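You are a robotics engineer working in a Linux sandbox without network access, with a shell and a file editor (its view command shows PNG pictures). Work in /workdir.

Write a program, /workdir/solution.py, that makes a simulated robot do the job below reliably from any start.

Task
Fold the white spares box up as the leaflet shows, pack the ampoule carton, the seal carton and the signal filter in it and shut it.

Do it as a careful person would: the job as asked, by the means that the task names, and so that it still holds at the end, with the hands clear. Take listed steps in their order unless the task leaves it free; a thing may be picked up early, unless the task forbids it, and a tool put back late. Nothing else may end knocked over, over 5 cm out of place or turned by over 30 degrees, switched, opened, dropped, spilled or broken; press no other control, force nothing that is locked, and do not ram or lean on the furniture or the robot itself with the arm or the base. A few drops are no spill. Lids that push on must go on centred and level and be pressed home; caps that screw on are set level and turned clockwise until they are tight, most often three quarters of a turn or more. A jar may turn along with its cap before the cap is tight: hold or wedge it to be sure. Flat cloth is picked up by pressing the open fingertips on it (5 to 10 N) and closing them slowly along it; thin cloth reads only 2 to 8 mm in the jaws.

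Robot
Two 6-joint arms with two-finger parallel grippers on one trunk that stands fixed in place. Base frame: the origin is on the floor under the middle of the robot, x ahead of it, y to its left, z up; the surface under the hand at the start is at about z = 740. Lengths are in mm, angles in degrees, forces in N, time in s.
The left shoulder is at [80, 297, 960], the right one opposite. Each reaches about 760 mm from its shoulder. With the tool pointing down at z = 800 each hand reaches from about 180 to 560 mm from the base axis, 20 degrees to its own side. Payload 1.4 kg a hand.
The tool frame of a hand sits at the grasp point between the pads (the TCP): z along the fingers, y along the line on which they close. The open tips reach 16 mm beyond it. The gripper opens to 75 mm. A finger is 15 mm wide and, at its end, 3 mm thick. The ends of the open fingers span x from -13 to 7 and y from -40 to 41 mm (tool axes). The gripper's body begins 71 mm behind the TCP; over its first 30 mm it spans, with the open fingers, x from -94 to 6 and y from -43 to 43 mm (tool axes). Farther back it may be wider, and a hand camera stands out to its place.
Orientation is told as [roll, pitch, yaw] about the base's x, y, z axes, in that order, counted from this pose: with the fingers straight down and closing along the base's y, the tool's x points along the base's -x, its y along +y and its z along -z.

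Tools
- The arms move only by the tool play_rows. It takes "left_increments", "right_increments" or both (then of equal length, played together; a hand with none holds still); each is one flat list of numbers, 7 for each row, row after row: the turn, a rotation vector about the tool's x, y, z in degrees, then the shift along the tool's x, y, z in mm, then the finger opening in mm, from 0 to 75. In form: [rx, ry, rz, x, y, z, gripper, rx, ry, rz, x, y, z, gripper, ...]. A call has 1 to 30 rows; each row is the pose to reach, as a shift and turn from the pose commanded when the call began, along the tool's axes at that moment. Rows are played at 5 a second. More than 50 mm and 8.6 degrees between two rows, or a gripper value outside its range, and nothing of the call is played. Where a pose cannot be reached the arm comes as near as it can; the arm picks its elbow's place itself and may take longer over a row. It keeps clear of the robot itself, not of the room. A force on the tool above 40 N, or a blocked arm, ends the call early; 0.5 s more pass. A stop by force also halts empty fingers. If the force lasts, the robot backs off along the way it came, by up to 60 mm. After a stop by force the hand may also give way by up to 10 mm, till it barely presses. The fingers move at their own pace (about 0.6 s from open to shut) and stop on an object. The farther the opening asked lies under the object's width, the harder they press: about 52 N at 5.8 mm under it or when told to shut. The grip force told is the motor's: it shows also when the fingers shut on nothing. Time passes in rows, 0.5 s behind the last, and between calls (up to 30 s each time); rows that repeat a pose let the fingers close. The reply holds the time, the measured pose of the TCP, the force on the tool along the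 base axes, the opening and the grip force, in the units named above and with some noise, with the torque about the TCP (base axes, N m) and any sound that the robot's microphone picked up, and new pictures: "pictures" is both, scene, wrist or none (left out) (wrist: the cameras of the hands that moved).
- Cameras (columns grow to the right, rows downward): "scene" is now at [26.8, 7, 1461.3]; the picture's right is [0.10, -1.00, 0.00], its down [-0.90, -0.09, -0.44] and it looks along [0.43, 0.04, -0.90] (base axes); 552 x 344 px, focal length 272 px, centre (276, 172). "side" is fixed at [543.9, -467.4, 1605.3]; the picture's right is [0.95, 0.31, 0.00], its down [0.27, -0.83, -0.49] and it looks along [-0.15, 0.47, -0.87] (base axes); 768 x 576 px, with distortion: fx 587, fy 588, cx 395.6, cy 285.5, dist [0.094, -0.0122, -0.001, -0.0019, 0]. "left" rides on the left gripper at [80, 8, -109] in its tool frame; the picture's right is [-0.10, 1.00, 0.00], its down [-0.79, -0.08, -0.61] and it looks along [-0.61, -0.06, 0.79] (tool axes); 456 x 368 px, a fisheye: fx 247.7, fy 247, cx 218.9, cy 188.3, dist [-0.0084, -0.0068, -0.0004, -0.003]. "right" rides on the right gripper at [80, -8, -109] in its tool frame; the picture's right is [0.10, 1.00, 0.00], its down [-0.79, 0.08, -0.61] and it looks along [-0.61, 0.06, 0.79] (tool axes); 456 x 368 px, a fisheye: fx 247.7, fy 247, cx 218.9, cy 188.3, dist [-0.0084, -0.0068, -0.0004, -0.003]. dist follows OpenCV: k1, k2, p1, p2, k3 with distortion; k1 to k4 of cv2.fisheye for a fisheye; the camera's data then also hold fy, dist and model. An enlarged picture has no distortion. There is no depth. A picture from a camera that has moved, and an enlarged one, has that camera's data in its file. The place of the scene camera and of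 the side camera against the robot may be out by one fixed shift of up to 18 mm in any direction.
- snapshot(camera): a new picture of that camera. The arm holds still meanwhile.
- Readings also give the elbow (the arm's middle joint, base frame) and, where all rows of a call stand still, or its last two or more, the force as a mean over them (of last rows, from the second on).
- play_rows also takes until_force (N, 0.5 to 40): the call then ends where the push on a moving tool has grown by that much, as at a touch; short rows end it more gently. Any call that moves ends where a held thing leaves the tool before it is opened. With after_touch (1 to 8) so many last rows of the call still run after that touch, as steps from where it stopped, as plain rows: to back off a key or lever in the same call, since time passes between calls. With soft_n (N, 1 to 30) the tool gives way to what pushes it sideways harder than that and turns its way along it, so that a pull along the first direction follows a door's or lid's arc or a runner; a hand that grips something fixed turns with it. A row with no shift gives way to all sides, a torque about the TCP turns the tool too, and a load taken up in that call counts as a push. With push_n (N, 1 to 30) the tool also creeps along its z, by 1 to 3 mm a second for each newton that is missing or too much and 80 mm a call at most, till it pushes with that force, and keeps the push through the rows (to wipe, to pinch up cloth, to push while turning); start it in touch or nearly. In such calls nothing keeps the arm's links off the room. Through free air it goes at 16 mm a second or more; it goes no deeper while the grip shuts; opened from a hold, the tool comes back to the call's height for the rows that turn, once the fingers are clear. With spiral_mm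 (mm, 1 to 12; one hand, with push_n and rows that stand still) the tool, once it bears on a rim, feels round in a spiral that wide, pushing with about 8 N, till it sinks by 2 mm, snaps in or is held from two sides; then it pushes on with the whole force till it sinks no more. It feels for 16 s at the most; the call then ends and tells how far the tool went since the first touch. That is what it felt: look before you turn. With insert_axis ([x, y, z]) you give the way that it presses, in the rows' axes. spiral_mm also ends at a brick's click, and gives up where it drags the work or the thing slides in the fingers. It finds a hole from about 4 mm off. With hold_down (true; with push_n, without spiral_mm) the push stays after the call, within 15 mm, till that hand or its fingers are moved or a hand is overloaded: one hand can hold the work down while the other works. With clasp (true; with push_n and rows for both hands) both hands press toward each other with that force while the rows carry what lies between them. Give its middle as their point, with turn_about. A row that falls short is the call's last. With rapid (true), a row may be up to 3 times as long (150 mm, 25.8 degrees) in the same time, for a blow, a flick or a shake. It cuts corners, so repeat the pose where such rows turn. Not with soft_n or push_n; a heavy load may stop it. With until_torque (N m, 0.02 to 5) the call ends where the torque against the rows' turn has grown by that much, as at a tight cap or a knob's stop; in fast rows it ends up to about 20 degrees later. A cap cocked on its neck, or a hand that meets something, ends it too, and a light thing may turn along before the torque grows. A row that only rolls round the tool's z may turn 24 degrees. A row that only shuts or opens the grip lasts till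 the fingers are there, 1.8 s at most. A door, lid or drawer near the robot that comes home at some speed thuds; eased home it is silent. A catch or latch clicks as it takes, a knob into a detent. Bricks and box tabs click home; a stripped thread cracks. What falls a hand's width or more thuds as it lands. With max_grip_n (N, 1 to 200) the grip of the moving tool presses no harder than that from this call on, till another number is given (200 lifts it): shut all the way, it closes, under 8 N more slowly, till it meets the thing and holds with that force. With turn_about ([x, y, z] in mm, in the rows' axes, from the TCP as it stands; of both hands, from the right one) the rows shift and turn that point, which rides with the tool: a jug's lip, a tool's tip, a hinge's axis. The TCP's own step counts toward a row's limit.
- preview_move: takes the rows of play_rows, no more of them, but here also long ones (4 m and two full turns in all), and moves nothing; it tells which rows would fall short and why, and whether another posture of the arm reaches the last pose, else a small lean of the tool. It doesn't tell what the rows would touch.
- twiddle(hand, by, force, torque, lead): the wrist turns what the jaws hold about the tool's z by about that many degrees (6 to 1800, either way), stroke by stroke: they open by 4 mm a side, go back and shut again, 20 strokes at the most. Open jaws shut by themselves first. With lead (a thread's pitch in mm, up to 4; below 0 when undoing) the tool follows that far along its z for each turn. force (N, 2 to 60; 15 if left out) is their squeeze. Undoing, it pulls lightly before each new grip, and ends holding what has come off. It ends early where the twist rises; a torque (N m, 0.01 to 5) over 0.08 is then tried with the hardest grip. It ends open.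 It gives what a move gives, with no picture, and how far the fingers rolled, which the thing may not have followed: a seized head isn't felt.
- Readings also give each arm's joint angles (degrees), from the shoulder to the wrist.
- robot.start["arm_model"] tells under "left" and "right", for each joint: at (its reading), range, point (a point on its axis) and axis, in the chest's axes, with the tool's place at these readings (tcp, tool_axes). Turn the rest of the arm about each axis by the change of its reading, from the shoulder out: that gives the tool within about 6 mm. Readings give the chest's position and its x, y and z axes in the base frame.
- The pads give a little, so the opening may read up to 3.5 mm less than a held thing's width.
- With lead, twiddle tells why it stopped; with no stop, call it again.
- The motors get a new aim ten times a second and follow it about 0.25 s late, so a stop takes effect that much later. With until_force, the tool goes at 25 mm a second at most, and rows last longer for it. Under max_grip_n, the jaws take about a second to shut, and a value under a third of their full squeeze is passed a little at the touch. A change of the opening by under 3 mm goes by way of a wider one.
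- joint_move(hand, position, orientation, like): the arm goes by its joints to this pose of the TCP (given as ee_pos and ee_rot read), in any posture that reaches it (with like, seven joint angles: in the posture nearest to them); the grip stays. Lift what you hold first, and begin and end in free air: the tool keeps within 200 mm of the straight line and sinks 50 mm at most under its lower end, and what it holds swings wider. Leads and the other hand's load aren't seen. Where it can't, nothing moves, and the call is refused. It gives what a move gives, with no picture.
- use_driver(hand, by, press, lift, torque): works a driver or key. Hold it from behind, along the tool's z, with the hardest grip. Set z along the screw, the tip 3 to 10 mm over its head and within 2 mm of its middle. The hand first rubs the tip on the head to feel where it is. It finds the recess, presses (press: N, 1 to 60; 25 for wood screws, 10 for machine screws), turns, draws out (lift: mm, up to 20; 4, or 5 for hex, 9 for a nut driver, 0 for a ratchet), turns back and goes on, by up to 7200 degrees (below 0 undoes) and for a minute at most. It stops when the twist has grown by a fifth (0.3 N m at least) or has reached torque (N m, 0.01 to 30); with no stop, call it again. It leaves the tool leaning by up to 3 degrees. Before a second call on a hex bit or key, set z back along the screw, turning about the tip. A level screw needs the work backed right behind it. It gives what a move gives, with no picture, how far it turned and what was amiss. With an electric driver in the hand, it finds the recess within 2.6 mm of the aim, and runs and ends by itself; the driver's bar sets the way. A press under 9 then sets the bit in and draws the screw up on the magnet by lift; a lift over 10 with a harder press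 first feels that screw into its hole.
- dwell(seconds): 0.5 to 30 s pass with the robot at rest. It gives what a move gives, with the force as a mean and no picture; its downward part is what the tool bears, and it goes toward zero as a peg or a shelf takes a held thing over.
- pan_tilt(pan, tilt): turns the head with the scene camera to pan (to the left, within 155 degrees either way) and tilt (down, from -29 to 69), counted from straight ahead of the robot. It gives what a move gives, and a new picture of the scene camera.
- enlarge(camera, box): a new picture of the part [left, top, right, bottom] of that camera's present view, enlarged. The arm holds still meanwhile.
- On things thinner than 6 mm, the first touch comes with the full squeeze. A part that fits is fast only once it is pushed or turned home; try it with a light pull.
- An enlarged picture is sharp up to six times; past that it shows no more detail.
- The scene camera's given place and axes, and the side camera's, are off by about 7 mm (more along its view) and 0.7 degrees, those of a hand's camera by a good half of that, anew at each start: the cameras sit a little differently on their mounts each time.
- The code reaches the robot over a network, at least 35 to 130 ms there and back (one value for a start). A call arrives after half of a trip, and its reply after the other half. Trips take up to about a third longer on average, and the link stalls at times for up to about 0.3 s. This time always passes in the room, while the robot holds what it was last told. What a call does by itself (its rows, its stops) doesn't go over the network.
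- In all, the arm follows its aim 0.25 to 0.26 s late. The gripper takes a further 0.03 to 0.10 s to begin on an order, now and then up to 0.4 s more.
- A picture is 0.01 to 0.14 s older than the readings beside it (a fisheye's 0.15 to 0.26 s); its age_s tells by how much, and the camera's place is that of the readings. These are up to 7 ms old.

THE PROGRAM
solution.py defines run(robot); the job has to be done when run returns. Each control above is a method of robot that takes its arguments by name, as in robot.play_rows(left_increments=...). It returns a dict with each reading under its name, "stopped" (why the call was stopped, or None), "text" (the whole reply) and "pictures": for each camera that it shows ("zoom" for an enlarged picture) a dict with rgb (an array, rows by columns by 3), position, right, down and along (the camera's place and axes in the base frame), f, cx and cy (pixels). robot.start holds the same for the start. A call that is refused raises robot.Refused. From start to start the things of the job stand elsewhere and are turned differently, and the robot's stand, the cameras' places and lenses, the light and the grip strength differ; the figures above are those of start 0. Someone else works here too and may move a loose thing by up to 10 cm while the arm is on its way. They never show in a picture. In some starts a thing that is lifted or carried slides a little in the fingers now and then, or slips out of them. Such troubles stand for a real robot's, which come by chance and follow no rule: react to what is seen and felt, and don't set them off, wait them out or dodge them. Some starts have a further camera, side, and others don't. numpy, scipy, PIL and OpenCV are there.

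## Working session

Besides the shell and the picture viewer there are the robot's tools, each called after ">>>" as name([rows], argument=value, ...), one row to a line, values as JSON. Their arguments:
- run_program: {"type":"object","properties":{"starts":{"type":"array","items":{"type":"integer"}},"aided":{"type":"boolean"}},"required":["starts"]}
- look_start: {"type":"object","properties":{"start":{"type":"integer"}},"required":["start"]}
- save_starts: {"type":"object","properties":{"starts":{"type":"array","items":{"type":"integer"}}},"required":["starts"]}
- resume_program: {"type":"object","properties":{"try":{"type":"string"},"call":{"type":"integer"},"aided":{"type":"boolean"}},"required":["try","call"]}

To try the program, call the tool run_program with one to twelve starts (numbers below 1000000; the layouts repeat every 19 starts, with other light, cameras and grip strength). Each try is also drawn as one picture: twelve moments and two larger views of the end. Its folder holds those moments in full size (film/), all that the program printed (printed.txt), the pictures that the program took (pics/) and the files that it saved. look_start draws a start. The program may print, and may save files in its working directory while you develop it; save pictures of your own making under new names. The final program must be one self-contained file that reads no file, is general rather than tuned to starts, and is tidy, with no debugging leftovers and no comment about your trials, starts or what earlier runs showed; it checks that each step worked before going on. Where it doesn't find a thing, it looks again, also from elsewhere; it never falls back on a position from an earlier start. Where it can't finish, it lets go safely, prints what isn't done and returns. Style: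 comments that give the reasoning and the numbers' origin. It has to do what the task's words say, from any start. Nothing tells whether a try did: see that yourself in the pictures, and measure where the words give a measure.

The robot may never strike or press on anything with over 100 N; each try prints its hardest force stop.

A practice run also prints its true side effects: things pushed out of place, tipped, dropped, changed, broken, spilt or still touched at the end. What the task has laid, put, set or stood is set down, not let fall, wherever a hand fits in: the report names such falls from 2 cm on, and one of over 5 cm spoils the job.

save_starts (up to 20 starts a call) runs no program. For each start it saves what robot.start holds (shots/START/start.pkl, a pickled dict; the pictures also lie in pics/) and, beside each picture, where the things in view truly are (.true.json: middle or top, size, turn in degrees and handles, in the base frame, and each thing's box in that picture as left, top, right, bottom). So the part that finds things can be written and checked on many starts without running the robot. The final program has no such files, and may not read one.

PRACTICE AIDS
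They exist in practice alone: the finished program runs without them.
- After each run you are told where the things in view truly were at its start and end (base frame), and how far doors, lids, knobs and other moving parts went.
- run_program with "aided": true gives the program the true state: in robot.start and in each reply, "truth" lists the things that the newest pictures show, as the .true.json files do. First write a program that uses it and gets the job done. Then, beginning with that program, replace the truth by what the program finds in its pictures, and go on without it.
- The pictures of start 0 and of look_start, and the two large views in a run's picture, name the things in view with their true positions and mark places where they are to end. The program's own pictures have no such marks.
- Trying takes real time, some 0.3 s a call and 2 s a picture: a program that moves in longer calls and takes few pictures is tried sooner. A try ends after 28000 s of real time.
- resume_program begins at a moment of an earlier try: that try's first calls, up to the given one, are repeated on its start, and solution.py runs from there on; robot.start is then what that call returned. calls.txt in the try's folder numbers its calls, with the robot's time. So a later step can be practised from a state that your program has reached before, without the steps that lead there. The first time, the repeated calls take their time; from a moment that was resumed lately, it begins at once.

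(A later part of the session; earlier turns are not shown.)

```bash
cd /workdir && cat src/job.py src/move.py
```

```text
# ---------------------------------------------------------------- seeing where things are
# Wrist roll (toward the other arm), lean to the side, lean ahead, height: wide turns make each joint's zero show.
SURVEY_POSES = [(0, 0, 0, 170), (-35, -22, 12, 110), (-70, 15, -15, 90), (-105, -20, 0, 130), (-135, 18, 15, 80),
                (-90, 25, 18, 60), (-60, -28, -12, 60), (-20, 26, -10, 110), (20, -25, 0, 70), (55, 20, 14, 90),
                (70, -15, -15, 120), (10, 0, 18, 50)]


class Sight:
    """What the robot knows of the box and what is around it, and how it looks."""

    def __init__(self, robot):
        self.rig = Rig(robot)
        self.box = self.around = self.scene = None
        self.scene_error = np.zeros(3), np.eye(3)
        self.items = {}

    # -- room for the hands
    def room(self, arm, pose):
        """By how much (mm) a pose is within the arm's reach and clear of the platform and the leaflet."""
        q, spare = arm.joints(pose)
        slack = np.minimum(q - arm.limits[:, 0], arm.limits[:, 1] - q).min()
        p, R = arm.chain(q)[:2]
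        points = p + HAND @ R.T
        platform = np.maximum(points[:, 0] - PLATFORM[-1, 0], points[:, 2] - PLATFORM[-1, 2]).min()
        foot = np.linalg.norm(points[:, :2] - arm.points[0, :2], axis=1).min() - 70
        tips = np.array([[0, side * (pose.gap / 2 + 3), 16] for side in (-1, 1)])
        leaflet = self.around.off_leaflet(pose.p + np.r_[HAND, tips] @ pose.R.T)
        table = self.around.on_table(pose.p + pose.R @ pose.at) if pose.push[2] < 0 else np.inf
        return min(spare - 10, 3 * slack, platform, foot, leaflet, table)     # a degree of a joint is worth about 3 mm

    def top_between(self, a, b, but=None):
        """The height that a fingertip must keep between two places. Beyond 65 mm aside only the hand's body can strike."""
        if self.box is None:
            return TABLE + 50
        points = np.vstack([self.box.edges()] + [item.outline() for name, item in self.items.items() if name != but])
        way, offset = (b - a)[:2], (points - a)[:, :2]
        aside = np.linalg.norm(offset - np.clip(offset @ way / (way @ way + 1), 0, 1)[:, None] * way, axis=1)
        return max(TABLE, (points[:, 2] - np.interp(aside, [65, 75, 130, 140], [0, 55, 55, 300])).max())

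    def fly(self, arm, pose):
        """An empty hand, over everything, to a pose in free air."""
        self.rig.travel(arm, pose, max(self.top_between(arm.goal.p, pose.p) + 50, TABLE + 100))

    def park(self, *arms):
        for arm in arms or self.rig.arms:
            if not arm.in_step or np.linalg.norm(arm.goal.p - arm.park().p) > 1:
                self.fly(arm, arm.park())

    def watch(self, arm, point):
        """Stand a hand aside, with its camera looking at a point where the other hand is to work."""
        R = tool_axes([0.25, -arm.side, -0.6], UP)
        poses = [Pose(np.array([x, point[1] + arm.side * aside, TABLE + 170]), R, 75) for aside in (340, 300) for x in (300, 340)]
        pose = next((pose for pose in poses if self.room(arm, pose) > 5), arm.park())
        if np.linalg.norm(pose.p - arm.goal.p) > 30:
            self.fly(arm, pose)

    # -- the first look round
    def scene_view(self, point=None, width=0):
        """A picture of the scene camera, or one enlarged to this width (mm) around a point."""
        if point is None:
            view = View(self.rig.call('snapshot', camera='scene')['pictures']['scene'], (2, 0.15))
        else:
            middle, half = self.scene.project(point), np.array([0.5, 0.33]) * width * self.scene.f / np.linalg.norm(point - self.scene.p)
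            size = self.scene.rgb.shape[1::-1]
            corners = np.r_[middle - half, middle + half].clip(0, size * 2).astype(int).tolist()
            view = View(self.rig.call('enlarge', camera='scene', box=corners)['pictures']['zoom'], (2, 0.15))
        view.p, view.R = view.p + self.scene_error[0], self.scene_error[1] @ view.R
        return self.rig.covered(view, 3)

    def survey(self):
        """Find the blank, the table and the leaflet. The blank, whose size is known, sets the scene camera right."""
        self.park()
        for pan, tilt in ((0, 62), (0, 55), (12, 60), (-12, 60)):
            self.rig.call('pan_tilt', pan=pan, tilt=tilt)
            self.scene = view = self.scene_view()
            p, R, view.doubt = view.p, view.R, (12, 0.7)
            box = find_blank(view)
            if box is not None:
                with suppress(Trouble):
                    self.around, self.box = Surroundings(view, box), box
                    self.scene_error = view.p - p, view.R @ R.T
                    log('survey', box.o, box.yaw, 'leaflet', self.around.foot, 'edge', self.around.table[:, 0, 0].min(), T())  # DEV
                    return
        raise Trouble('the blank and the leaflet were not found')

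    def sighting(self, arm, roll, aside, ahead, height, spread):
        """Where the hand's camera truly is in one pose, by a picture of the flat blank. None if that cannot be told."""
        outline = self.box.edges()[EDGE_BEYOND < 0][::3]
        R = rv([arm.side * aside, ahead, 0]) @ rv([0, 0, arm.side * roll]) @ DOWN
        choices = [Pose(np.array([x, arm.side * y, TABLE + height]), R, 0) for x in (270, 310, 350, 390) for y in range(-120, 301, 60)]

        def in_view(pose):
            p, axes = arm.camera(pose.p, pose.R, arm.error)
            d = (outline - p) @ axes
            return np.sum((abs(d[:, 0]) < 0.9 * d[:, 2]) & (abs(d[:, 1] + 0.15 * d[:, 2]) < 0.6 * d[:, 2]))

        pose = next((pose for pose in sorted(choices, key=in_view, reverse=True) if self.room(arm, pose) > 15), None)
        if pose is None:
            return None
        self.rig.travel(arm, pose, TABLE + 60)
        self.rig.rest()
        view = self.rig.hand_view(arm, (25, 4), margin=10)
        with suppress(ValueError):      # no edge in view
            aim(view, self.box, spread)
            information, _ = fit([view], self.box, reaches=(20, 14, 10, 6, 4, 3, 2, 2))
            shown, due = support(view, self.box, reach=0.5)
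            if due > 80 and shown > 0.85 * due:
                return arm.q, arm.weight, view.p, view.R, information

    def calibrate(self, arm):
        """Learn an arm's errors. That holds only if the blank lay still meanwhile."""
        for _ in range(3):
            sightings, arm.error = [], np.zeros(len(UNKNOWN))
            for pose in SURVEY_POSES:
                sighting = self.sighting(arm, *pose, spread=6 if len(sightings) > 3 else 13)
                if sighting is not None:
                    sightings.append(sighting)
                    misses = arm.calibrate(sightings)
            log('cal', arm.name, len(sightings), misses, 't%.0f' % Count.clock, T())  # DEV
            self.park(arm)
            before = self.box
            self.search({})
            if self.box.distance(before) < 6 and len(sightings) >= 7:
                return
        raise Trouble('the %s arm could not be calibrated' % arm.name)

    # -- keeping track of the box
    def match(self, views, loose):
        """Fit the box to these views. `loose` tells the range of creases whose angle is not known, parents first."""
        box = shift(views, self.box, loose, 14, 4)
        for k, (name, (low, high)) in enumerate(loose.items()):
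            own, angles = moving_with([name]) & ~moving_with(list(loose)[k + 1:]), np.arange(low, high + 1, 2.0)
            scores = [sum(np.dot(support(view, box.copy(**{name: angle}), own, 2.5), [1, -0.5]) for view in views) for angle in angles]
            box.angle[name] = angles[np.argmax(scores)]
        folds = {name: 2 for name in NAMES[1:] if abs(box.angle[name]) > 3} | dict.fromkeys(loose, 6)
        _, error = fit(views, box, place=(4, 1.5), tilt=(0.8, 0.2), folds=folds, reaches=(7, 5, 3, 2, 2))
        seen(box, views, error)  # DEV
        shown, due = np.sum([support(view, box, ~moving_with(loose), 1) for view in views], 0)
        if shown < 0.5 * due or due < 50:
            raise Trouble('the box is not where it was thought to be')
        self.box = box

    def look(self, arm, loose={}):
        """Bring the box's place and creases up to date, for the sake of one hand."""
        rig = self.rig
        rig.rest()
        # What error this arm has left is put on the box, so that it cancels when the hand reaches for it.
        self.match([rig.hand_view(arm, (0.3, 0.1)), rig.hand_view(rig.other(arm), (3, 0.5)), self.scene_view(self.box(0, 50, 30), 620)], loose)

    def search(self, loose):
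        """Find the box anew, with the arms out of the way. Someone may have moved it by 10 cm."""
        view = self.scene_view()
        for _ in range(3):
            self.box = shift([view], self.box, loose, 120, 24)
            with suppress(Trouble):
                close = self.scene_view(self.box(0, 50, 30), 700)
                close.doubt = (0, 0)
                return self.match([close], loose)
        raise Trouble('the box was not found')

    # -- finding the items
    def spot(self, arm, name):
        """An item as a hand's camera sees it, or None."""
        self.rig.rest()
        return self.note(find_item(self.rig.hand_view(arm, (0, 0)), name, self.around))

    def note(self, item):
        if item is not None:
            self.items[item.name] = item
            noted(item)  # DEV
        return item

    def locate(self, name):
        """Find an item: where it was, where the scene picture has its colour, then with each hand from several places."""
        self.park()
        known = [self.items.pop(name).p] if name in self.items else []
        for p in known + item_guesses(self.scene_view(), name, self.around):
            if self.note(find_item(self.scene_view(p, 260), name, self.around)):
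                return self.items[name]
        for places in ([(250, 520)], [(270, 430), (340, 360), (340, 180), (300, 20)]):
            for arm in self.rig.arms:
                for x, y in places:
                    self.fly(arm, Pose(np.array([x, arm.side * y, TABLE + 190]), DOWN, 75))
                    if self.spot(arm, name):
                        return self.items[name]
                self.park(arm)
        raise Trouble('the %s was not found' % name)


# ---------------------------------------------------------------- moving the box and the items about
HOME = (365.0, -70.0)       # of the base, with the lid to the left: here both hands reach both ends of the blank
SIDES = ['side-', 'side+']


class Mover(Sight):
    def withdraw(self, arm, back=8):
        """After a stop: open, draw back along the fingers, stand the hand upright and lift it."""
        arm.trim = np.zeros(3)
        drawn = Pose(arm.p - back * arm.R[:, 2], arm.R, min(75, arm.gap + 40))
        upright = Pose(drawn.p + 20 * UP, tool_axes(-UP, arm.R[:, 0]), drawn.gap)
        self.rig.go(arm, Pose(arm.p, arm.R, drawn.gap), drawn, upright, max_grip_n=200)
        self.rig.travel(arm, arm.goal.raised(50), 0)

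    def stand_clear(self):
        """From wherever the hands are: let go and park them. One may be in the other's way, so each has two tries."""
        for arm in self.rig.arms * 2:
            if arm.p[2] < TABLE + 140 or not arm.in_step:
                with suppress(Trouble):
                    self.withdraw(arm, np.interp(-arm.R[2, 2], [cos(45), cos(20)], [130, 8]))
        self.park()

    def attempt(self, action, done, loose={}, tries=4):
        """Repeat an action till it has worked. After trouble the hands stand clear and the box is found anew."""
        reason = 'it did not come out right'
        for _ in range(tries):
            if done():
                return
            try:
                action()
            except Trouble as trouble:
                reason = str(trouble)
                log('TROUBLE', reason, T())  # DEV
                self.stand_clear()
                self.search(loose)
        if not done():
            raise Trouble(reason)

    def press(self, arm, pose):
        """Set the fingertips down and then take up the pose's push."""
        self.fly(arm, pose.raised(15))
        self.rig.must(arm, pose.raised(0), pose, speed=60)

    def release(self, arm):
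        self.rig.must(arm, arm.goal.raised(3), arm.goal.raised(90))

    def slide(self, arm, start, end):
        """Press on a thing and draw it along: the pads grip it better (0.55) than the table does (0.35)."""
        self.press(arm, start)
        drag = 0.35 * abs(start.push[2]) * unit(end.p - start.p)
        self.rig.must(arm, start.but(push=start.push + drag), end.but(push=end.push + drag), end, speed=60)
        self.release(arm)

    def roomiest(self, poses, options, least=-np.inf, enough=30):
        """Of the options, the first whose poses have enough room, or else the one with most, and that room."""
        choice = None
        for option in options:
            room = enough
            for arm, pose in poses(*option):
                room = min(room, self.room(arm, pose))
                if room <= least:
                    break
            else:
                least, choice = room, option
                if room >= enough:
                    break
        return choice, least

    # -- the box
    def fits(self, box):
        """By how much (mm) the box would be on the table and clear of the leaflet and the loose items."""
        edges = box.edges()[::2]
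        corners = [self.around.on_table(p) + 10 for p in box.footing()]
        return min(self.around.off_leaflet(edges), *corners, *[apart(edges, item.outline()) for item in self.items.values() if not self.packed(item)])

    def arrange(self, poses, options=((),), at_home=False):
        """Bring the box to where the hands have room for poses(box, *option), and return that option."""
        for _ in range(4):
            option, room = self.roomiest(partial(poses, self.box), options)
            fine = room > 0 and self.fits(self.box) > -5
            # Only a box with a side to hold it by can be turned.
            turnable, flip = any(self.box.angle[side] > 70 for side in SIDES), self.box.flip
            origin = Box(HOME[0], flip * HOME[1], 90 - 90 * flip, self.box.angle) if turnable else self.box
            if fine and (not at_home or self.box.distance(origin) < 45):
                return option
            moves = grid((90, 10), (90, 15), (15 * turnable, 7.5))
            costs = 0.08 * np.linalg.norm(moves * [1, 1, 4], axis=1)        # in mm of room; a degree is worth 4 mm
            score, target = -np.inf, None
            for cost, move in sorted(zip(costs, map(tuple, moves))):
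                if score + cost >= 15:
                    break
                box = origin.moved(*move)
                room = min(15, self.fits(box))
                if room > score + cost:
                    room = min(room, self.roomiest(partial(poses, box), options, score + cost, 15)[1])
                    if room > score + cost + 1e-6:
                        score, target = room - cost, box
            log('arrange', option and [getattr(o, 'name', o) for o in option], 'fine', fine, 'fits %.0f' % self.fits(self.box), 'target', target.o[:2], target.yaw, 'score %.0f' % score)  # DEV
            if self.box.distance(target) < (30 if fine else 8):
                return option
            self.move_box(target)
        raise Trouble('the box could not be brought within reach')

    def move_box(self, target):
        """Draw the box to another place: by a side if one stands, else by pressing on the base."""
        def by_side(box, side, v, turned):
            return Pose(box(101.5 * np.sign(PANELS[side][1][0]), v, 38), tool_axes(-UP, turned * box.R[:, 1]), 45)

        def by_base(box, u):
            return touching(box(u, 40, CARD), DOWN, 75, push=-12 * UP)

        rig, ends = self.rig, (self.box, target)
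        sides = [side for side in SIDES if self.box.angle[side] > 70]
        way, room = self.roomiest(lambda arm, *how: [(arm, by_side(box, *how).raised(up)) for box in ends for up in (0, 50)],
                                  list(product(rig.arms, sides, (20, -20), (-1, 1))))
        if room < -3:
            way, room = self.roomiest(lambda arm, u: [(arm, by_base(box, u)) for box in ends], list(product(rig.arms, (0, -40, 40))))
        arm, *how = way
        log('move_box', arm.name, how, 'room %.0f' % room)  # DEV
        self.watch(rig.other(arm), max(ends, key=lambda box: -arm.side * box.o[1])(0, 20, 0))
        if len(how) == 1:
            self.slide(arm, *[by_base(box, *how).but(p=by_base(self.box, *how).p + box.o - self.box.o) for box in ends])
            target = self.box.moved(*(target.o - self.box.o)[:2], 0)
        else:
            self.fly(arm, by_side(self.box, *how).raised(50))
            self.look(arm)
            start, end = by_side(self.box, *how), by_side(target, *how)
            rig.must(arm, start, start.but(gap=0))
            rig.must(arm, end.but(gap=0).raised(2), end.but(gap=0), speed=80, spin=20)
            rig.must(arm, end, end, end.raised(70))
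        self.box = target
        self.look(arm)

    # -- the items
    def packed(self, item):
        """Whether an item lies flat between the box's walls (with 5 mm for the camera's error)."""
        u, v, _ = self.box.local(item.outline()).T
        return self.box.angle['front'] > 70 and abs(u).max() < 104 and -79 < v.min() and v.max() < 83

    def others(self, name):
        return [item.outline() for item in self.items.values() if item.name != name]

    @staticmethod
    def grip_of(item, turned, gap=75):
        """The hand over an item's middle, closing on its long sides, the tips 4 mm above what it lies on."""
        return Pose(item.p + 10 * UP, tool_axes(-UP, turned * np.array([cos(item.yaw), sin(item.yaw), 0])), gap)

    def draw_near(self, item):
        """An item that is too far off for upright fingers is drawn nearer by a leaning fingertip on its top."""
        def on_top(arm, tilt, p):
            out = unit((item.p - arm.points[0]) * [1, 1, 0])
            return touching(p + ITEM_HEIGHT / 2 * UP, tool_axes(sin(tilt) * out - cos(tilt) * UP, -out), 0, push=-7 * UP)

        (arm, tilt), room = self.roomiest(lambda arm, tilt: [(arm, on_top(arm, tilt, item.p).raised(up)) for up in (0, 40)],
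                                          [(arm, tilt) for tilt in range(10, 50, 5) for arm in self.rig.arms], enough=10)
        log('draw_near', item.name, arm.name, tilt, 'room %.0f' % room)  # DEV
        self.park(self.rig.other(arm))
        self.fly(arm, on_top(arm, tilt, item.p).but(gap=75).raised(40))
        item = self.spot(arm, item.name) or item

        def merit(p):
            there = replace(item, p=p)
            swept = np.r_[item.outline(), there.outline()]
            clear = [apart(swept, thing) for thing in self.others(item.name) + [self.box.edges()]]
            reach = self.roomiest(lambda turned: [(arm, self.grip_of(there, turned).raised(60))], [(1,), (-1,)])[1]
            return (min(*clear, self.around.off_leaflet(there.outline()), 15) + min(reach, self.around.on_table(p) - 50, self.room(arm, on_top(arm, tilt, p)), 30)
                    - 0.03 * np.linalg.norm(p - item.p))

        goal = max((item.p + [dx - 100, dy, 0] for dx, dy in grid((100, 20), (160, 20)) if dx < 90), key=merit)
        self.slide(arm, on_top(arm, tilt, item.p), on_top(arm, tilt, goal))
        self.items[item.name] = replace(item, p=goal)

    def transfer(self, name, places):
        """Take an item up and set it down at the first of these places that the hand has room for."""
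        rig, item, width = self.rig, self.items[name], ITEMS[name][1]

        def at(thing):
            return lambda arm, turned: [(arm, self.grip_of(thing, turned).raised(up)) for up in (0, 60)]

        for _ in range(3):      # till the hand is over it: it may have been moved
            grips = [way for way in product(rig.arms, (1, -1)) if self.roomiest(at(item), [way])[1] > 0]
            options = [(*way, place, turned) for place in places for way in grips for turned in (1, -1)]
            way, room = self.roomiest(lambda arm, first, place, second: at(item)(arm, first) + at(place)(arm, second), options, enough=6)
            if room < 0:
                return self.draw_near(item)
            arm, first, place, second = way
            self.park(rig.other(arm))
            self.fly(arm, self.grip_of(item, first).raised(60))
            before, item = item, self.spot(arm, name)
            if item is None:
                raise Trouble('the %s is not where it was' % name)
            item.yaw = before.yaw + (item.yaw - before.yaw + 90) % 180 - 90
            if np.linalg.norm(item.p - before.p) < 20 and abs(item.yaw - before.yaw) < 20:
                break
        grip = self.grip_of(item, first, min(75, width + 22))
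        rig.must(arm, grip.raised(25), grip.raised(12), speed=80)
        rig.settle(arm)
        rig.must(arm, grip, grip, speed=50)
        rig.must(arm, grip.but(gap=0), grip.but(gap=0), max_grip_n=30)
        hand(self, 'grip ' + name, arm)  # DEV
        if not ITEM_HEIGHT - 5 < arm.gap < width + 5:
            raise Trouble('the %s was missed' % name)
        # It is carried no higher than it must be, lest it slip. The soft arm is told 2 mm too low, so that it touches down.
        held, down = arm.gap, self.grip_of(place, second, 0).raised(-2)
        rig.travel(arm, down.raised(12), self.top_between(grip.p, down.p, but=name) + 35)
        rig.settle(arm)
        rig.must(arm, down, down, speed=40)
        hand(self, 'down ' + name, arm)  # DEV
        self.items[name] = place
        opened = down.but(gap=held + 10)
        rig.must(arm, opened, opened, opened.raised(60), opened.raised(65).but(gap=75), opened.raised(65).but(gap=75), max_grip_n=200)
        if self.spot(arm, name) is None:
            raise Trouble('the %s is not where it was put' % name)

    def bring(self, name, places, done):
        """Move an item till done(item) holds. After trouble, a slip above all, it is looked for anew."""
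        for _ in range(8):
            if done(self.items[name]):
                return
            try:
                self.transfer(name, places())
            except Trouble as trouble:
                log('TROUBLE', trouble, T())  # DEV
                self.stand_clear()
                self.search({})
                self.locate(name)
        if not done(self.items[name]):
            raise Trouble('the %s could not be moved' % name)

    def clear_table(self):
        """Lay the items aside that the blank or a hand would sweep over: from 255 mm before the base to 370 behind it."""
        def aside(item):
            v = self.box.flip * item.outline()[:, 1] - HOME[1]
            return v.max() < -255 or v.min() > 370

        def places(name):
            item = self.items[name]
            spots = [Item(name, np.array([x, np.sign(item.p[1] - self.box.o[1]) * y, item.p[2]]), yaw)
                     for x in range(280, 481, 25) for y in range(375, 526, 30) for yaw in (0, 90)]
            spots = [spot for spot in spots if aside(replace(spot, p=spot.p * [1, 0.96, 1])) and self.around.on_table(spot.p) > 60
                     and min(apart(spot.outline(20), thing) for thing in self.others(name) + [self.box.edges()]) > 20]
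            return sorted(spots, key=lambda spot: np.linalg.norm(spot.p - item.p) + np.linalg.norm(spot.p[:2] - [350, spot.p[1]]))

        for name in ITEMS:
            self.locate(name)
        for name in sorted(ITEMS, key=lambda name: self.items[name].p[0]):      # a far one is drawn through the near ones' places
            self.bring(name, partial(places, name), aside)
```

```bash
cd /workdir && cat src/fold.py src/dev.py l3
```

```text
# ---------------------------------------------------------------- folding a panel that lies on the table
def panel_length(name):
    _, at, way, outline = PANELS[name]
    return max(np.dot(np.subtract(corner, at), way) for corner in outline)


class Astride:
    """Poses of a hand that stands astride a crease: one fingertip on the parent panel, the other beyond the panel."""

    def __init__(self, box, name, along, turned):
        _, at, way, _ = PANELS[name]
        self.inward = -box.R @ [*way, 0]
        self.normal = box.R[:, 2]
        self.axis = np.cross(self.normal, self.inward)
        self.crease = box(*at, 0) + along * self.axis
        self.upright = tool_axes(-self.normal, turned * self.axis)
        self.inner = np.sign(self.upright[:, 1] @ self.inward)

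    def pose(self, place, height, lean, gap, press=0, shove=0, share=0, outer=False, twist=0):
        """The inner fingertip's back (or the outer one's pad) at this distance inside the crease and this height.

        The hand leans inward, presses down and shoves inward; `share` of that goes through the outer fingertip.
        """
        at = [0, self.inner * (-gap / 2 if outer else gap / 2 + 3), 16]
        R = rv(twist * self.normal) @ rv(lean * self.axis) @ self.upright
        pose = touching(self.crease + place * self.inward + height * self.normal, R, gap, at, shove * self.inward - press * UP)
        return pose.but(at=np.array([0, self.inner * (gap / 2 + 1.5) * (1 - 2 * share), 16]))

    def measured(self, arm, outer=False):
        d = arm.point([0, self.inner * (-arm.gap / 2 if outer else arm.gap / 2 + 3), 16]) - self.crease
        return d @ self.inward, d @ self.normal, np.degrees(np.arcsin(-arm.R[:, 2] @ self.inward))


def squeeze_gap(length, place, lean, angle):
    """The gap at which the outer finger holds a panel at this angle, the inner fingertip's back standing at `place`."""
    inner = place * cos(lean) - 3 * sin(lean) - 3
    if angle - lean < 90:       # the pad bears on the panel's edge
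        return inner + length * cos(angle - lean) + 1.5 * sin(lean) + 1.5 * sin(angle - lean)
    return ((place - 3 * cos(lean)) * sin(angle) + 3 * sin(lean) * cos(angle) + 1.5 * cos(angle) + 1.5) / sin(angle - lean)


class Creaser(Mover):
    def land(self, arm, astride, place, lean, press, share=0):
        """Set the open hand down, the inner fingertip at this place. Tells where it got to."""
        rig = self.rig
        rig.must(arm, astride.pose(place, 14, lean, 75), astride.pose(place, 9, lean, 75), speed=60)
        rig.settle(arm)
        rig.must(arm, astride.pose(place, CARD, lean, 75), astride.pose(place, CARD, lean, 75, 6, 0, share),
                 astride.pose(place, CARD, lean, 75, press, 0, share), speed=40)
        arm.trim = np.zeros(3)
        state(self, 'land %.1f' % place, arm, astride, self.name)  # DEV
        return astride.measured(arm)[0]

    def pinch(self, arm, astride, name, squeeze):
        """Land astride a low panel and close on its edge, by steps so that the jaws do not strike it."""
        length, now = panel_length(name), self.box.angle[name]
        # At -2.3 degrees the outer fingertip is on the table while the inner one is on the card.
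        lean, share = (-2.5, 0.4) if now < 5 else (-1, 0)
        place = self.land(arm, astride, (66 if now < 3 else 70.5) - length * cos(now), lean, 25, share)
        for gap in squeeze_gap(length, place, lean, now) + 0.2 - 3.2 * np.arange(1, 5):
            self.rig.play({arm: [astride.pose(place, CARD, lean + k, gap, 25, 3, 0.8 * share) for k in (0.1, 0, 0.1)]}, max_grip_n=squeeze)
            state(self, ' shut %.1f' % gap, arm, astride, name)  # DEV
            if arm.grip > 5:
                return place, lean
        raise Trouble('the jaws found no edge')

    def prise(self, arm, astride, name):
        """Raise a panel that lies flat or nearly so: pinch its edge against the parent panel and lean the hand over.

        The edge meets the pad too squarely to slide on it, so friction lifts it, and the fingers only keep hold of it.
        """
        length, now = panel_length(name), self.box.angle[name]
        place, first = self.pinch(arm, astride, name, 15)
        depth = length * sin(now - first) - place * sin(first)
        leans = np.linspace(first, 29, 23)
        gaps = np.array([squeeze_gap(length, place, lean, lean + np.degrees(np.arcsin((depth + place * sin(lean)) / length))) for lean in leans])
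        # The jaws keep ahead of the edge, the less so the more the press itself, acting askew, closes them.
        gaps = np.minimum.accumulate(np.minimum(arm.gap + gaps - gaps[0] - np.interp(leans, [0, 12, 30], [2.8, 2.2, 1.0]), arm.goal.gap))
        if not self.rig.play({arm: [astride.pose(place, CARD, lean, gap, 25 - lean / 12, 5) for lean, gap in zip(leans[1:], gaps[1:])]}):
            raise Trouble('the pinch was stopped')
        state(self, ' roll %.1f' % arm.goal.gap, arm, astride, name)  # DEV

    def coax(self, arm, astride, name):
        """Raise a panel that stands a little: pinch it and twist the hand to and fro about the inner fingertip.

        While the pad slides along the edge, friction no longer keeps the edge from climbing it.
        """
        length, now = panel_length(name), self.box.angle[name]
        place, lean = self.pinch(arm, astride, name, 12)
        upright = arm.gap - length * (cos(now) - cos(85))
        for _ in range(8):
            gap = max(upright - 3, arm.gap - (7 if arm.grip > 5 else 10))
            rows = [astride.pose(place, CARD, lean, arm.gap, 25, 3, twist=13 * t).but(gap=gap) for t in (0.5, 1, 0.5, 0, -0.5, -1, -0.5, 0)]
            if not self.rig.play({arm: rows}):
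                raise Trouble('the pinch was stopped')
            state(self, ' twist %.1f' % gap, arm, astride, name)  # DEV
            if arm.gap < upright:
                break

    def let_go(self, arm, astride):
        """Open by steps with the inner fingertip still down, so that the spring of the card cannot throw the blank."""
        place, _, lean = astride.measured(arm)
        opening = [astride.pose(place, CARD, lean, min(75, arm.gap + more), press) for more, press in ((8, 16), (20, 14), (35, 12), (75, 8))]
        self.rig.play({arm: opening + self.rig.line(opening[-1], astride.pose(place, CARD, 8, 75, 8), astride.pose(place, 12, 4, 75))},
                      max_grip_n=200)

    def fold_on(self, arm, astride, name, angle):
        """Fold a panel that is already raised farther, to this angle if it goes."""
        rig, length, now = self.rig, panel_length(name), self.box.angle[name]
        place = self.land(arm, astride, min(length + 8, 74 - length * cos(now) - 1.5 * sin(now)), 1, 22)
        poses = [arm.goal]
        for fold in np.arange(now, angle + 0.5):
            # From 120 degrees on the outer fingertip rides on the panel, at three quarters of its length.
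            ridden = np.degrees(np.arctan2(0.75 * length * sin(fold), place - 3 + 0.75 * length * cos(fold)))
            lean = min(np.clip((fold - 80) * 0.65, 2, 33), ridden)
            gap = max(0, squeeze_gap(length, place, lean, fold) - 1.5)
            pose = astride.pose(place, CARD, lean, gap, 24 - lean / 5, np.interp(fold, [now, now + 30, 140], [2, 5, 3]),
                                np.interp(fold, [70, 130, 170], [0, 0.35, 0.85]))
            if gap < poses[-1].gap - 3.2:
                poses.append(pose)
        rows = rig.line(*poses, pose.but(gap=poses[-1].gap), spin=30)
        if not rig.play({arm: rows + rows[-1:] * 3}, max_grip_n=30):
            raise Trouble('the fold was stopped')
        state(self, ' fold %.0f gap %.1f' % (angle, arm.goal.gap), arm, astride, name)  # DEV

    def crease_options(self, name):
        """Which hand, where along the crease, and which way round. The hand on that end of the box comes first."""
        alongs = {'side': (0, -35, 35, -55, 55), 'wing': (0, -15, 15), 'flap': (0,)}[name[:4]]
        arms = self.rig.arms[::self.box.flip][::-1 if name in SIDES else 1]
        return [(name, arm, along, turned) for arm in arms for along in alongs for turned in (1, -1)]

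    @staticmethod
    def crease_poses(box, name, arm, along, turned):
        astride, length = Astride(box, name, along, turned), panel_length(name)
        yield arm, astride.pose(length + 5, CARD, 33, 5, 17, 3, 0.6)
        yield arm, astride.pose(66 - length, CARD, -2.5, 75, 25, 3, 0.4)
        yield arm, astride.pose(66 - length, CARD, 29, 55, 22, 5)
        for twist in (-13, 13):
            yield arm, astride.pose(74 - length, CARD, -1, 65, 25, 3, twist=twist)
        yield arm, astride.pose(15, 55, 0, 75)

    def crease(self, name, rest):
        """Fold a flat panel over so far that it springs back to rest at this angle: it keeps 0.6 of what exceeds 15 degrees."""
        over, option, stalled = 15 + rest / 0.6, None, False
        self.name = name  # DEV
        for _ in range(14):
            if self.box.angle[name] > rest - 3:
                break
            # The pinches make the blank wander.
            if option is None or self.roomiest(partial(self.crease_poses, self.box), [option])[1] < -4 or self.fits(self.box) < -12:
                option = _, arm, along, turned = self.arrange(self.crease_poses, self.crease_options(name))
                log('crease', name, arm.name, along, turned, 'room %.0f' % self.roomiest(partial(self.crease_poses, self.box), [option])[1])  # DEV
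                astride = Astride(self.box, name, along, turned)
                self.watch(self.rig.other(arm), astride.crease)
                self.fly(arm, astride.pose(15, 55, 0, 75))
                self.look(arm)
            now, astride = self.box.angle[name], Astride(self.box, name, along, turned)
            try:
                if now < 13 or stalled:
                    self.prise(arm, astride, name)
                elif now < 36:
                    self.coax(arm, astride, name)
                else:
                    self.fold_on(arm, astride, name, over)
                self.let_go(arm, astride)
            except Trouble:
                log('trouble')  # DEV
                self.withdraw(arm)
                option = None
            self.look(arm, {name: (max(0, now - 6), 110)})
            stalled = not stalled and 13 <= now < 25 and self.box.angle[name] < now + 3
            if now >= 0.7 * rest:
                over = min(175, over + (rest - self.box.angle[name]) / 0.6)

    def creases(self, names, rest):
        for name in names:
            self.attempt(partial(self.crease, name, rest), lambda: self.box.angle[name] > rest - 3, {name: (0, 110)}, tries=3)


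# ---------------------------------------------------------------- DEV
import pickle, base64
np.set_printoptions(precision=1, suppress=True, linewidth=220)
def log(*a):
    with open('log.txt', 'a') as f: print(*a, file=f)
LONG = {'side-':'left side','side+':'right side','front ear-':'left front ear','front ear+':'right front ear','back ear-':'left back ear','back ear+':'right back ear','front':'front wall','top':'wall top','inner':'inner wall','back':'back wall','lid':'lid','wing-':'left lid wing','wing+':'right lid wing','flap':'lid flap'}
SHORT = {k: k.replace('front ear','fe').replace('back ear','be').replace('side','s').replace('wing','w').replace('front','fw').replace('inner','iw').replace('back','bw').replace('flap','fl') for k in LONG}
class Count:
    last = {}; clock = 0; truth = {}; pics = 0
    def __init__(s, robot, n=0): s._r = robot; s.n = n
    def __getattr__(s, k):
        f = getattr(s._r, k)
        if k in ('start', 'Refused'): return f
        def call(**kw):
            s.n += 1; r = f(**kw); Count.clock = r.get('clock', Count.clock)
            Count.truth = {t['name'].replace('white spares box ', ''): t for t in r.get('truth') or []} or Count.truth
            for l in r['text'].split('\n'):
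                if l and not l.startswith(('clock', 'left_', 'right_', 'chest', 'head', 'stops so far', 'left joints', 'right joints', 'taken', 'waited')) and 'of its own' not in l: log('    >', k, l[:200])
            return r
        return call
def T(names=None):
    t = Count.truth; b = t.get('white spares box')
    return ' '.join('%s=%.0f' % (SHORT[k], t[v]['now']) for k, v in LONG.items() if v in t and (k in names if names else abs(t[v]['now']) >= 1)) + (' | %d %d %d y%d t%d' % (*b['centre'], b['yaw'], b['tilt']) if b else '')
def state(job, tag, arm, astride, name):
    log(name, tag, 't%.0f' % Count.clock, np.array(astride.measured(arm)), 'N %.0f Fe %.0f' % (arm.force[2], arm.force @ astride.inward), 'g', arm.gap, arm.grip, 'lag %.0f' % np.linalg.norm(arm.sent[0] - arm.told[0]), T([name]).split(' y')[0][:-4])
def hand(job, tag, arm, at=TIP):
    log(tag, arm.name[0], 't%.0f' % Count.clock, job.box.local(arm.point(at)), 'F', arm.force @ job.box.R, 'g', arm.gap, arm.grip, T())
def draw(view, box, S=2):
    im = view.rgb[..., ::-1].copy(); im[view.hidden > 0] = im[view.hidden > 0] // 2 + np.uint8([40, 0, 0])
    im = cv2.resize(im, None, fx=S, fy=S, interpolation=cv2.INTER_CUBIC)
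    _, _, px, n, _ = visible_edges(view, box)
    if len(px):
        ok = steps(view, px, n, 1)[1].max(1) > STEP
        for p, o in zip(px, ok): cv2.circle(im, tuple(np.round(((p + .5) * S - .5) * 16).astype(int).tolist()), 16, (0, 200, 0) if o else (0, 0, 255), -1, cv2.LINE_AA, 4)
    return im
def noted(item):
    t = Count.truth.get(item.name); log('  item', item.name, item.p[:2], item.yaw, 't%.0f' % Count.clock, t and ('TRUE', t['centre'], t['yaw'], t['tilt']))
def seen(b, views, error):
    Count.pics += 1
    ims = [draw(v, b) for v in views]; ims = [cv2.resize(i, (i.shape[1] * 600 // i.shape[0], 600), interpolation=cv2.INTER_AREA) for i in ims]
    cv2.imwrite('fit%03d.jpg' % Count.pics, np.hstack(ims))
    if KEEP:
      with open('views.pkl', 'ab') as f: pickle.dump((Count.pics, [{k: x for k, x in v.__dict__.items() if k != 'level'} for v in views], b.__dict__, Count.truth), f)
    log('  look%d' % Count.pics, *['%d/%d' % support(v, b, reach=1) for v in views], b.o - [0, 0, TABLE], 'y%.1f' % b.yaw, ' '.join('%s=%.0f' % (SHORT[k], a) + ('?' if error[k] > 2 else '') for k, a in b.angle.items() if abs(a) >= 1), '  TRUE', T())
def zoom(job, P, w=110, cam='scene'):
    c = job.rig.robot.snapshot(camera=cam)['pictures'][cam]; v = View(c); (u, r), w = v.project(np.array(P, float)), 2 * w * c['f'] / np.linalg.norm(P - v.p)
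    job.rig.robot.enlarge(camera=cam, box=[int(u - w), int(r - w * .62), int(u + w), int(r + w * .62)]); job.rig.call('dwell', seconds=.5)
def plain(o):
    if isinstance(o, (list, tuple)): return type(o)(plain(x) for x in o)
    if isinstance(o, dict): return {k: plain(x) for k, x in o.items()}
    if type(o).__name__ in globals() and isinstance(globals()[type(o).__name__], type) and hasattr(o, '__dict__'):
        return {'__c': type(o).__name__, **{k: plain(x) for k, x in o.__dict__.items() if k != 'robot' and not isinstance(x, Count)}}
    return o
def unplain(o):
    if isinstance(o, (list, tuple)): return type(o)(unplain(x) for x in o)
    if isinstance(o, dict):
        d = {k: unplain(x) for k, x in o.items() if k != '__c'}
        if '__c' not in o: return d
        x = object.__new__(globals()[o['__c']]); x.__dict__.update(d); return x
    return o
def mark(job, name):
    with open('mark_%s.pkl' % name, 'wb') as f: pickle.dump(dict(n=job.rig.robot.n, t=Count.clock, job=plain(job)), f)
    log('MARK', name, job.rig.robot.n, Count.clock)
STAGES = 'prepare raise_sides turn_ears_in roll_front crease_lid raise_back pack shut'.split()
def run(robot):
    import traceback
    robot = Count(robot); skip = None
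    if RESUME:
        skip, d = RESUME[0], pickle.loads(base64.b64decode(RESUME[1]))
        robot.n = d['n']; job = unplain(d['job']); job.rig.robot = robot
        if abs(robot.start['clock'] - d.get('t', robot.start['clock'])) > 1.5:
            for a in job.rig.arms: a.read(robot.start); a.sent, a.in_step, a.goal = a.told, False, Pose(a.p, a.R, a.gap)
    else: job = Job(robot)
    try:
        for f in STAGES:
            if skip and f != skip: continue
            if not skip: mark(job, f)
            skip = None
            getattr(job, f)()
            if f == LAST: break
        mark(job, 'end')
    except Exception as e:
        log(traceback.format_exc()[-900:]); print('FAILED', f, repr(e)[:100])
    with suppress(Trouble): job.stand_clear()
    log('END', 't%.0f' % Count.clock, T())
    if QUIET:
        job.rig.call('pan_tilt', pan=150, tilt=-29)
        for a in job.rig.arms: job.rig.travel(a, Pose(np.array([120, a.side * 640., 1000]), tool_axes([0, a.side, -.1], UP), 75), 0)
#!/bin/bash
# l3 RUN START [from-mark [to-mark]]
cd /workdir; f=runs/$(printf %03d $1)_start$2/log.txt
if [ -n "$3" ]; then sed -n "/MARK $3/,/MARK ${4:-NONE}/p" $f; else cat $f; fi | sed -E 's/(s-|s\+|fe-|fe\+|be-|be\+)=(8[0-9]|9[0-9])\?? //g; s/np.float64//g' | cut -c1-${W:-190}
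```

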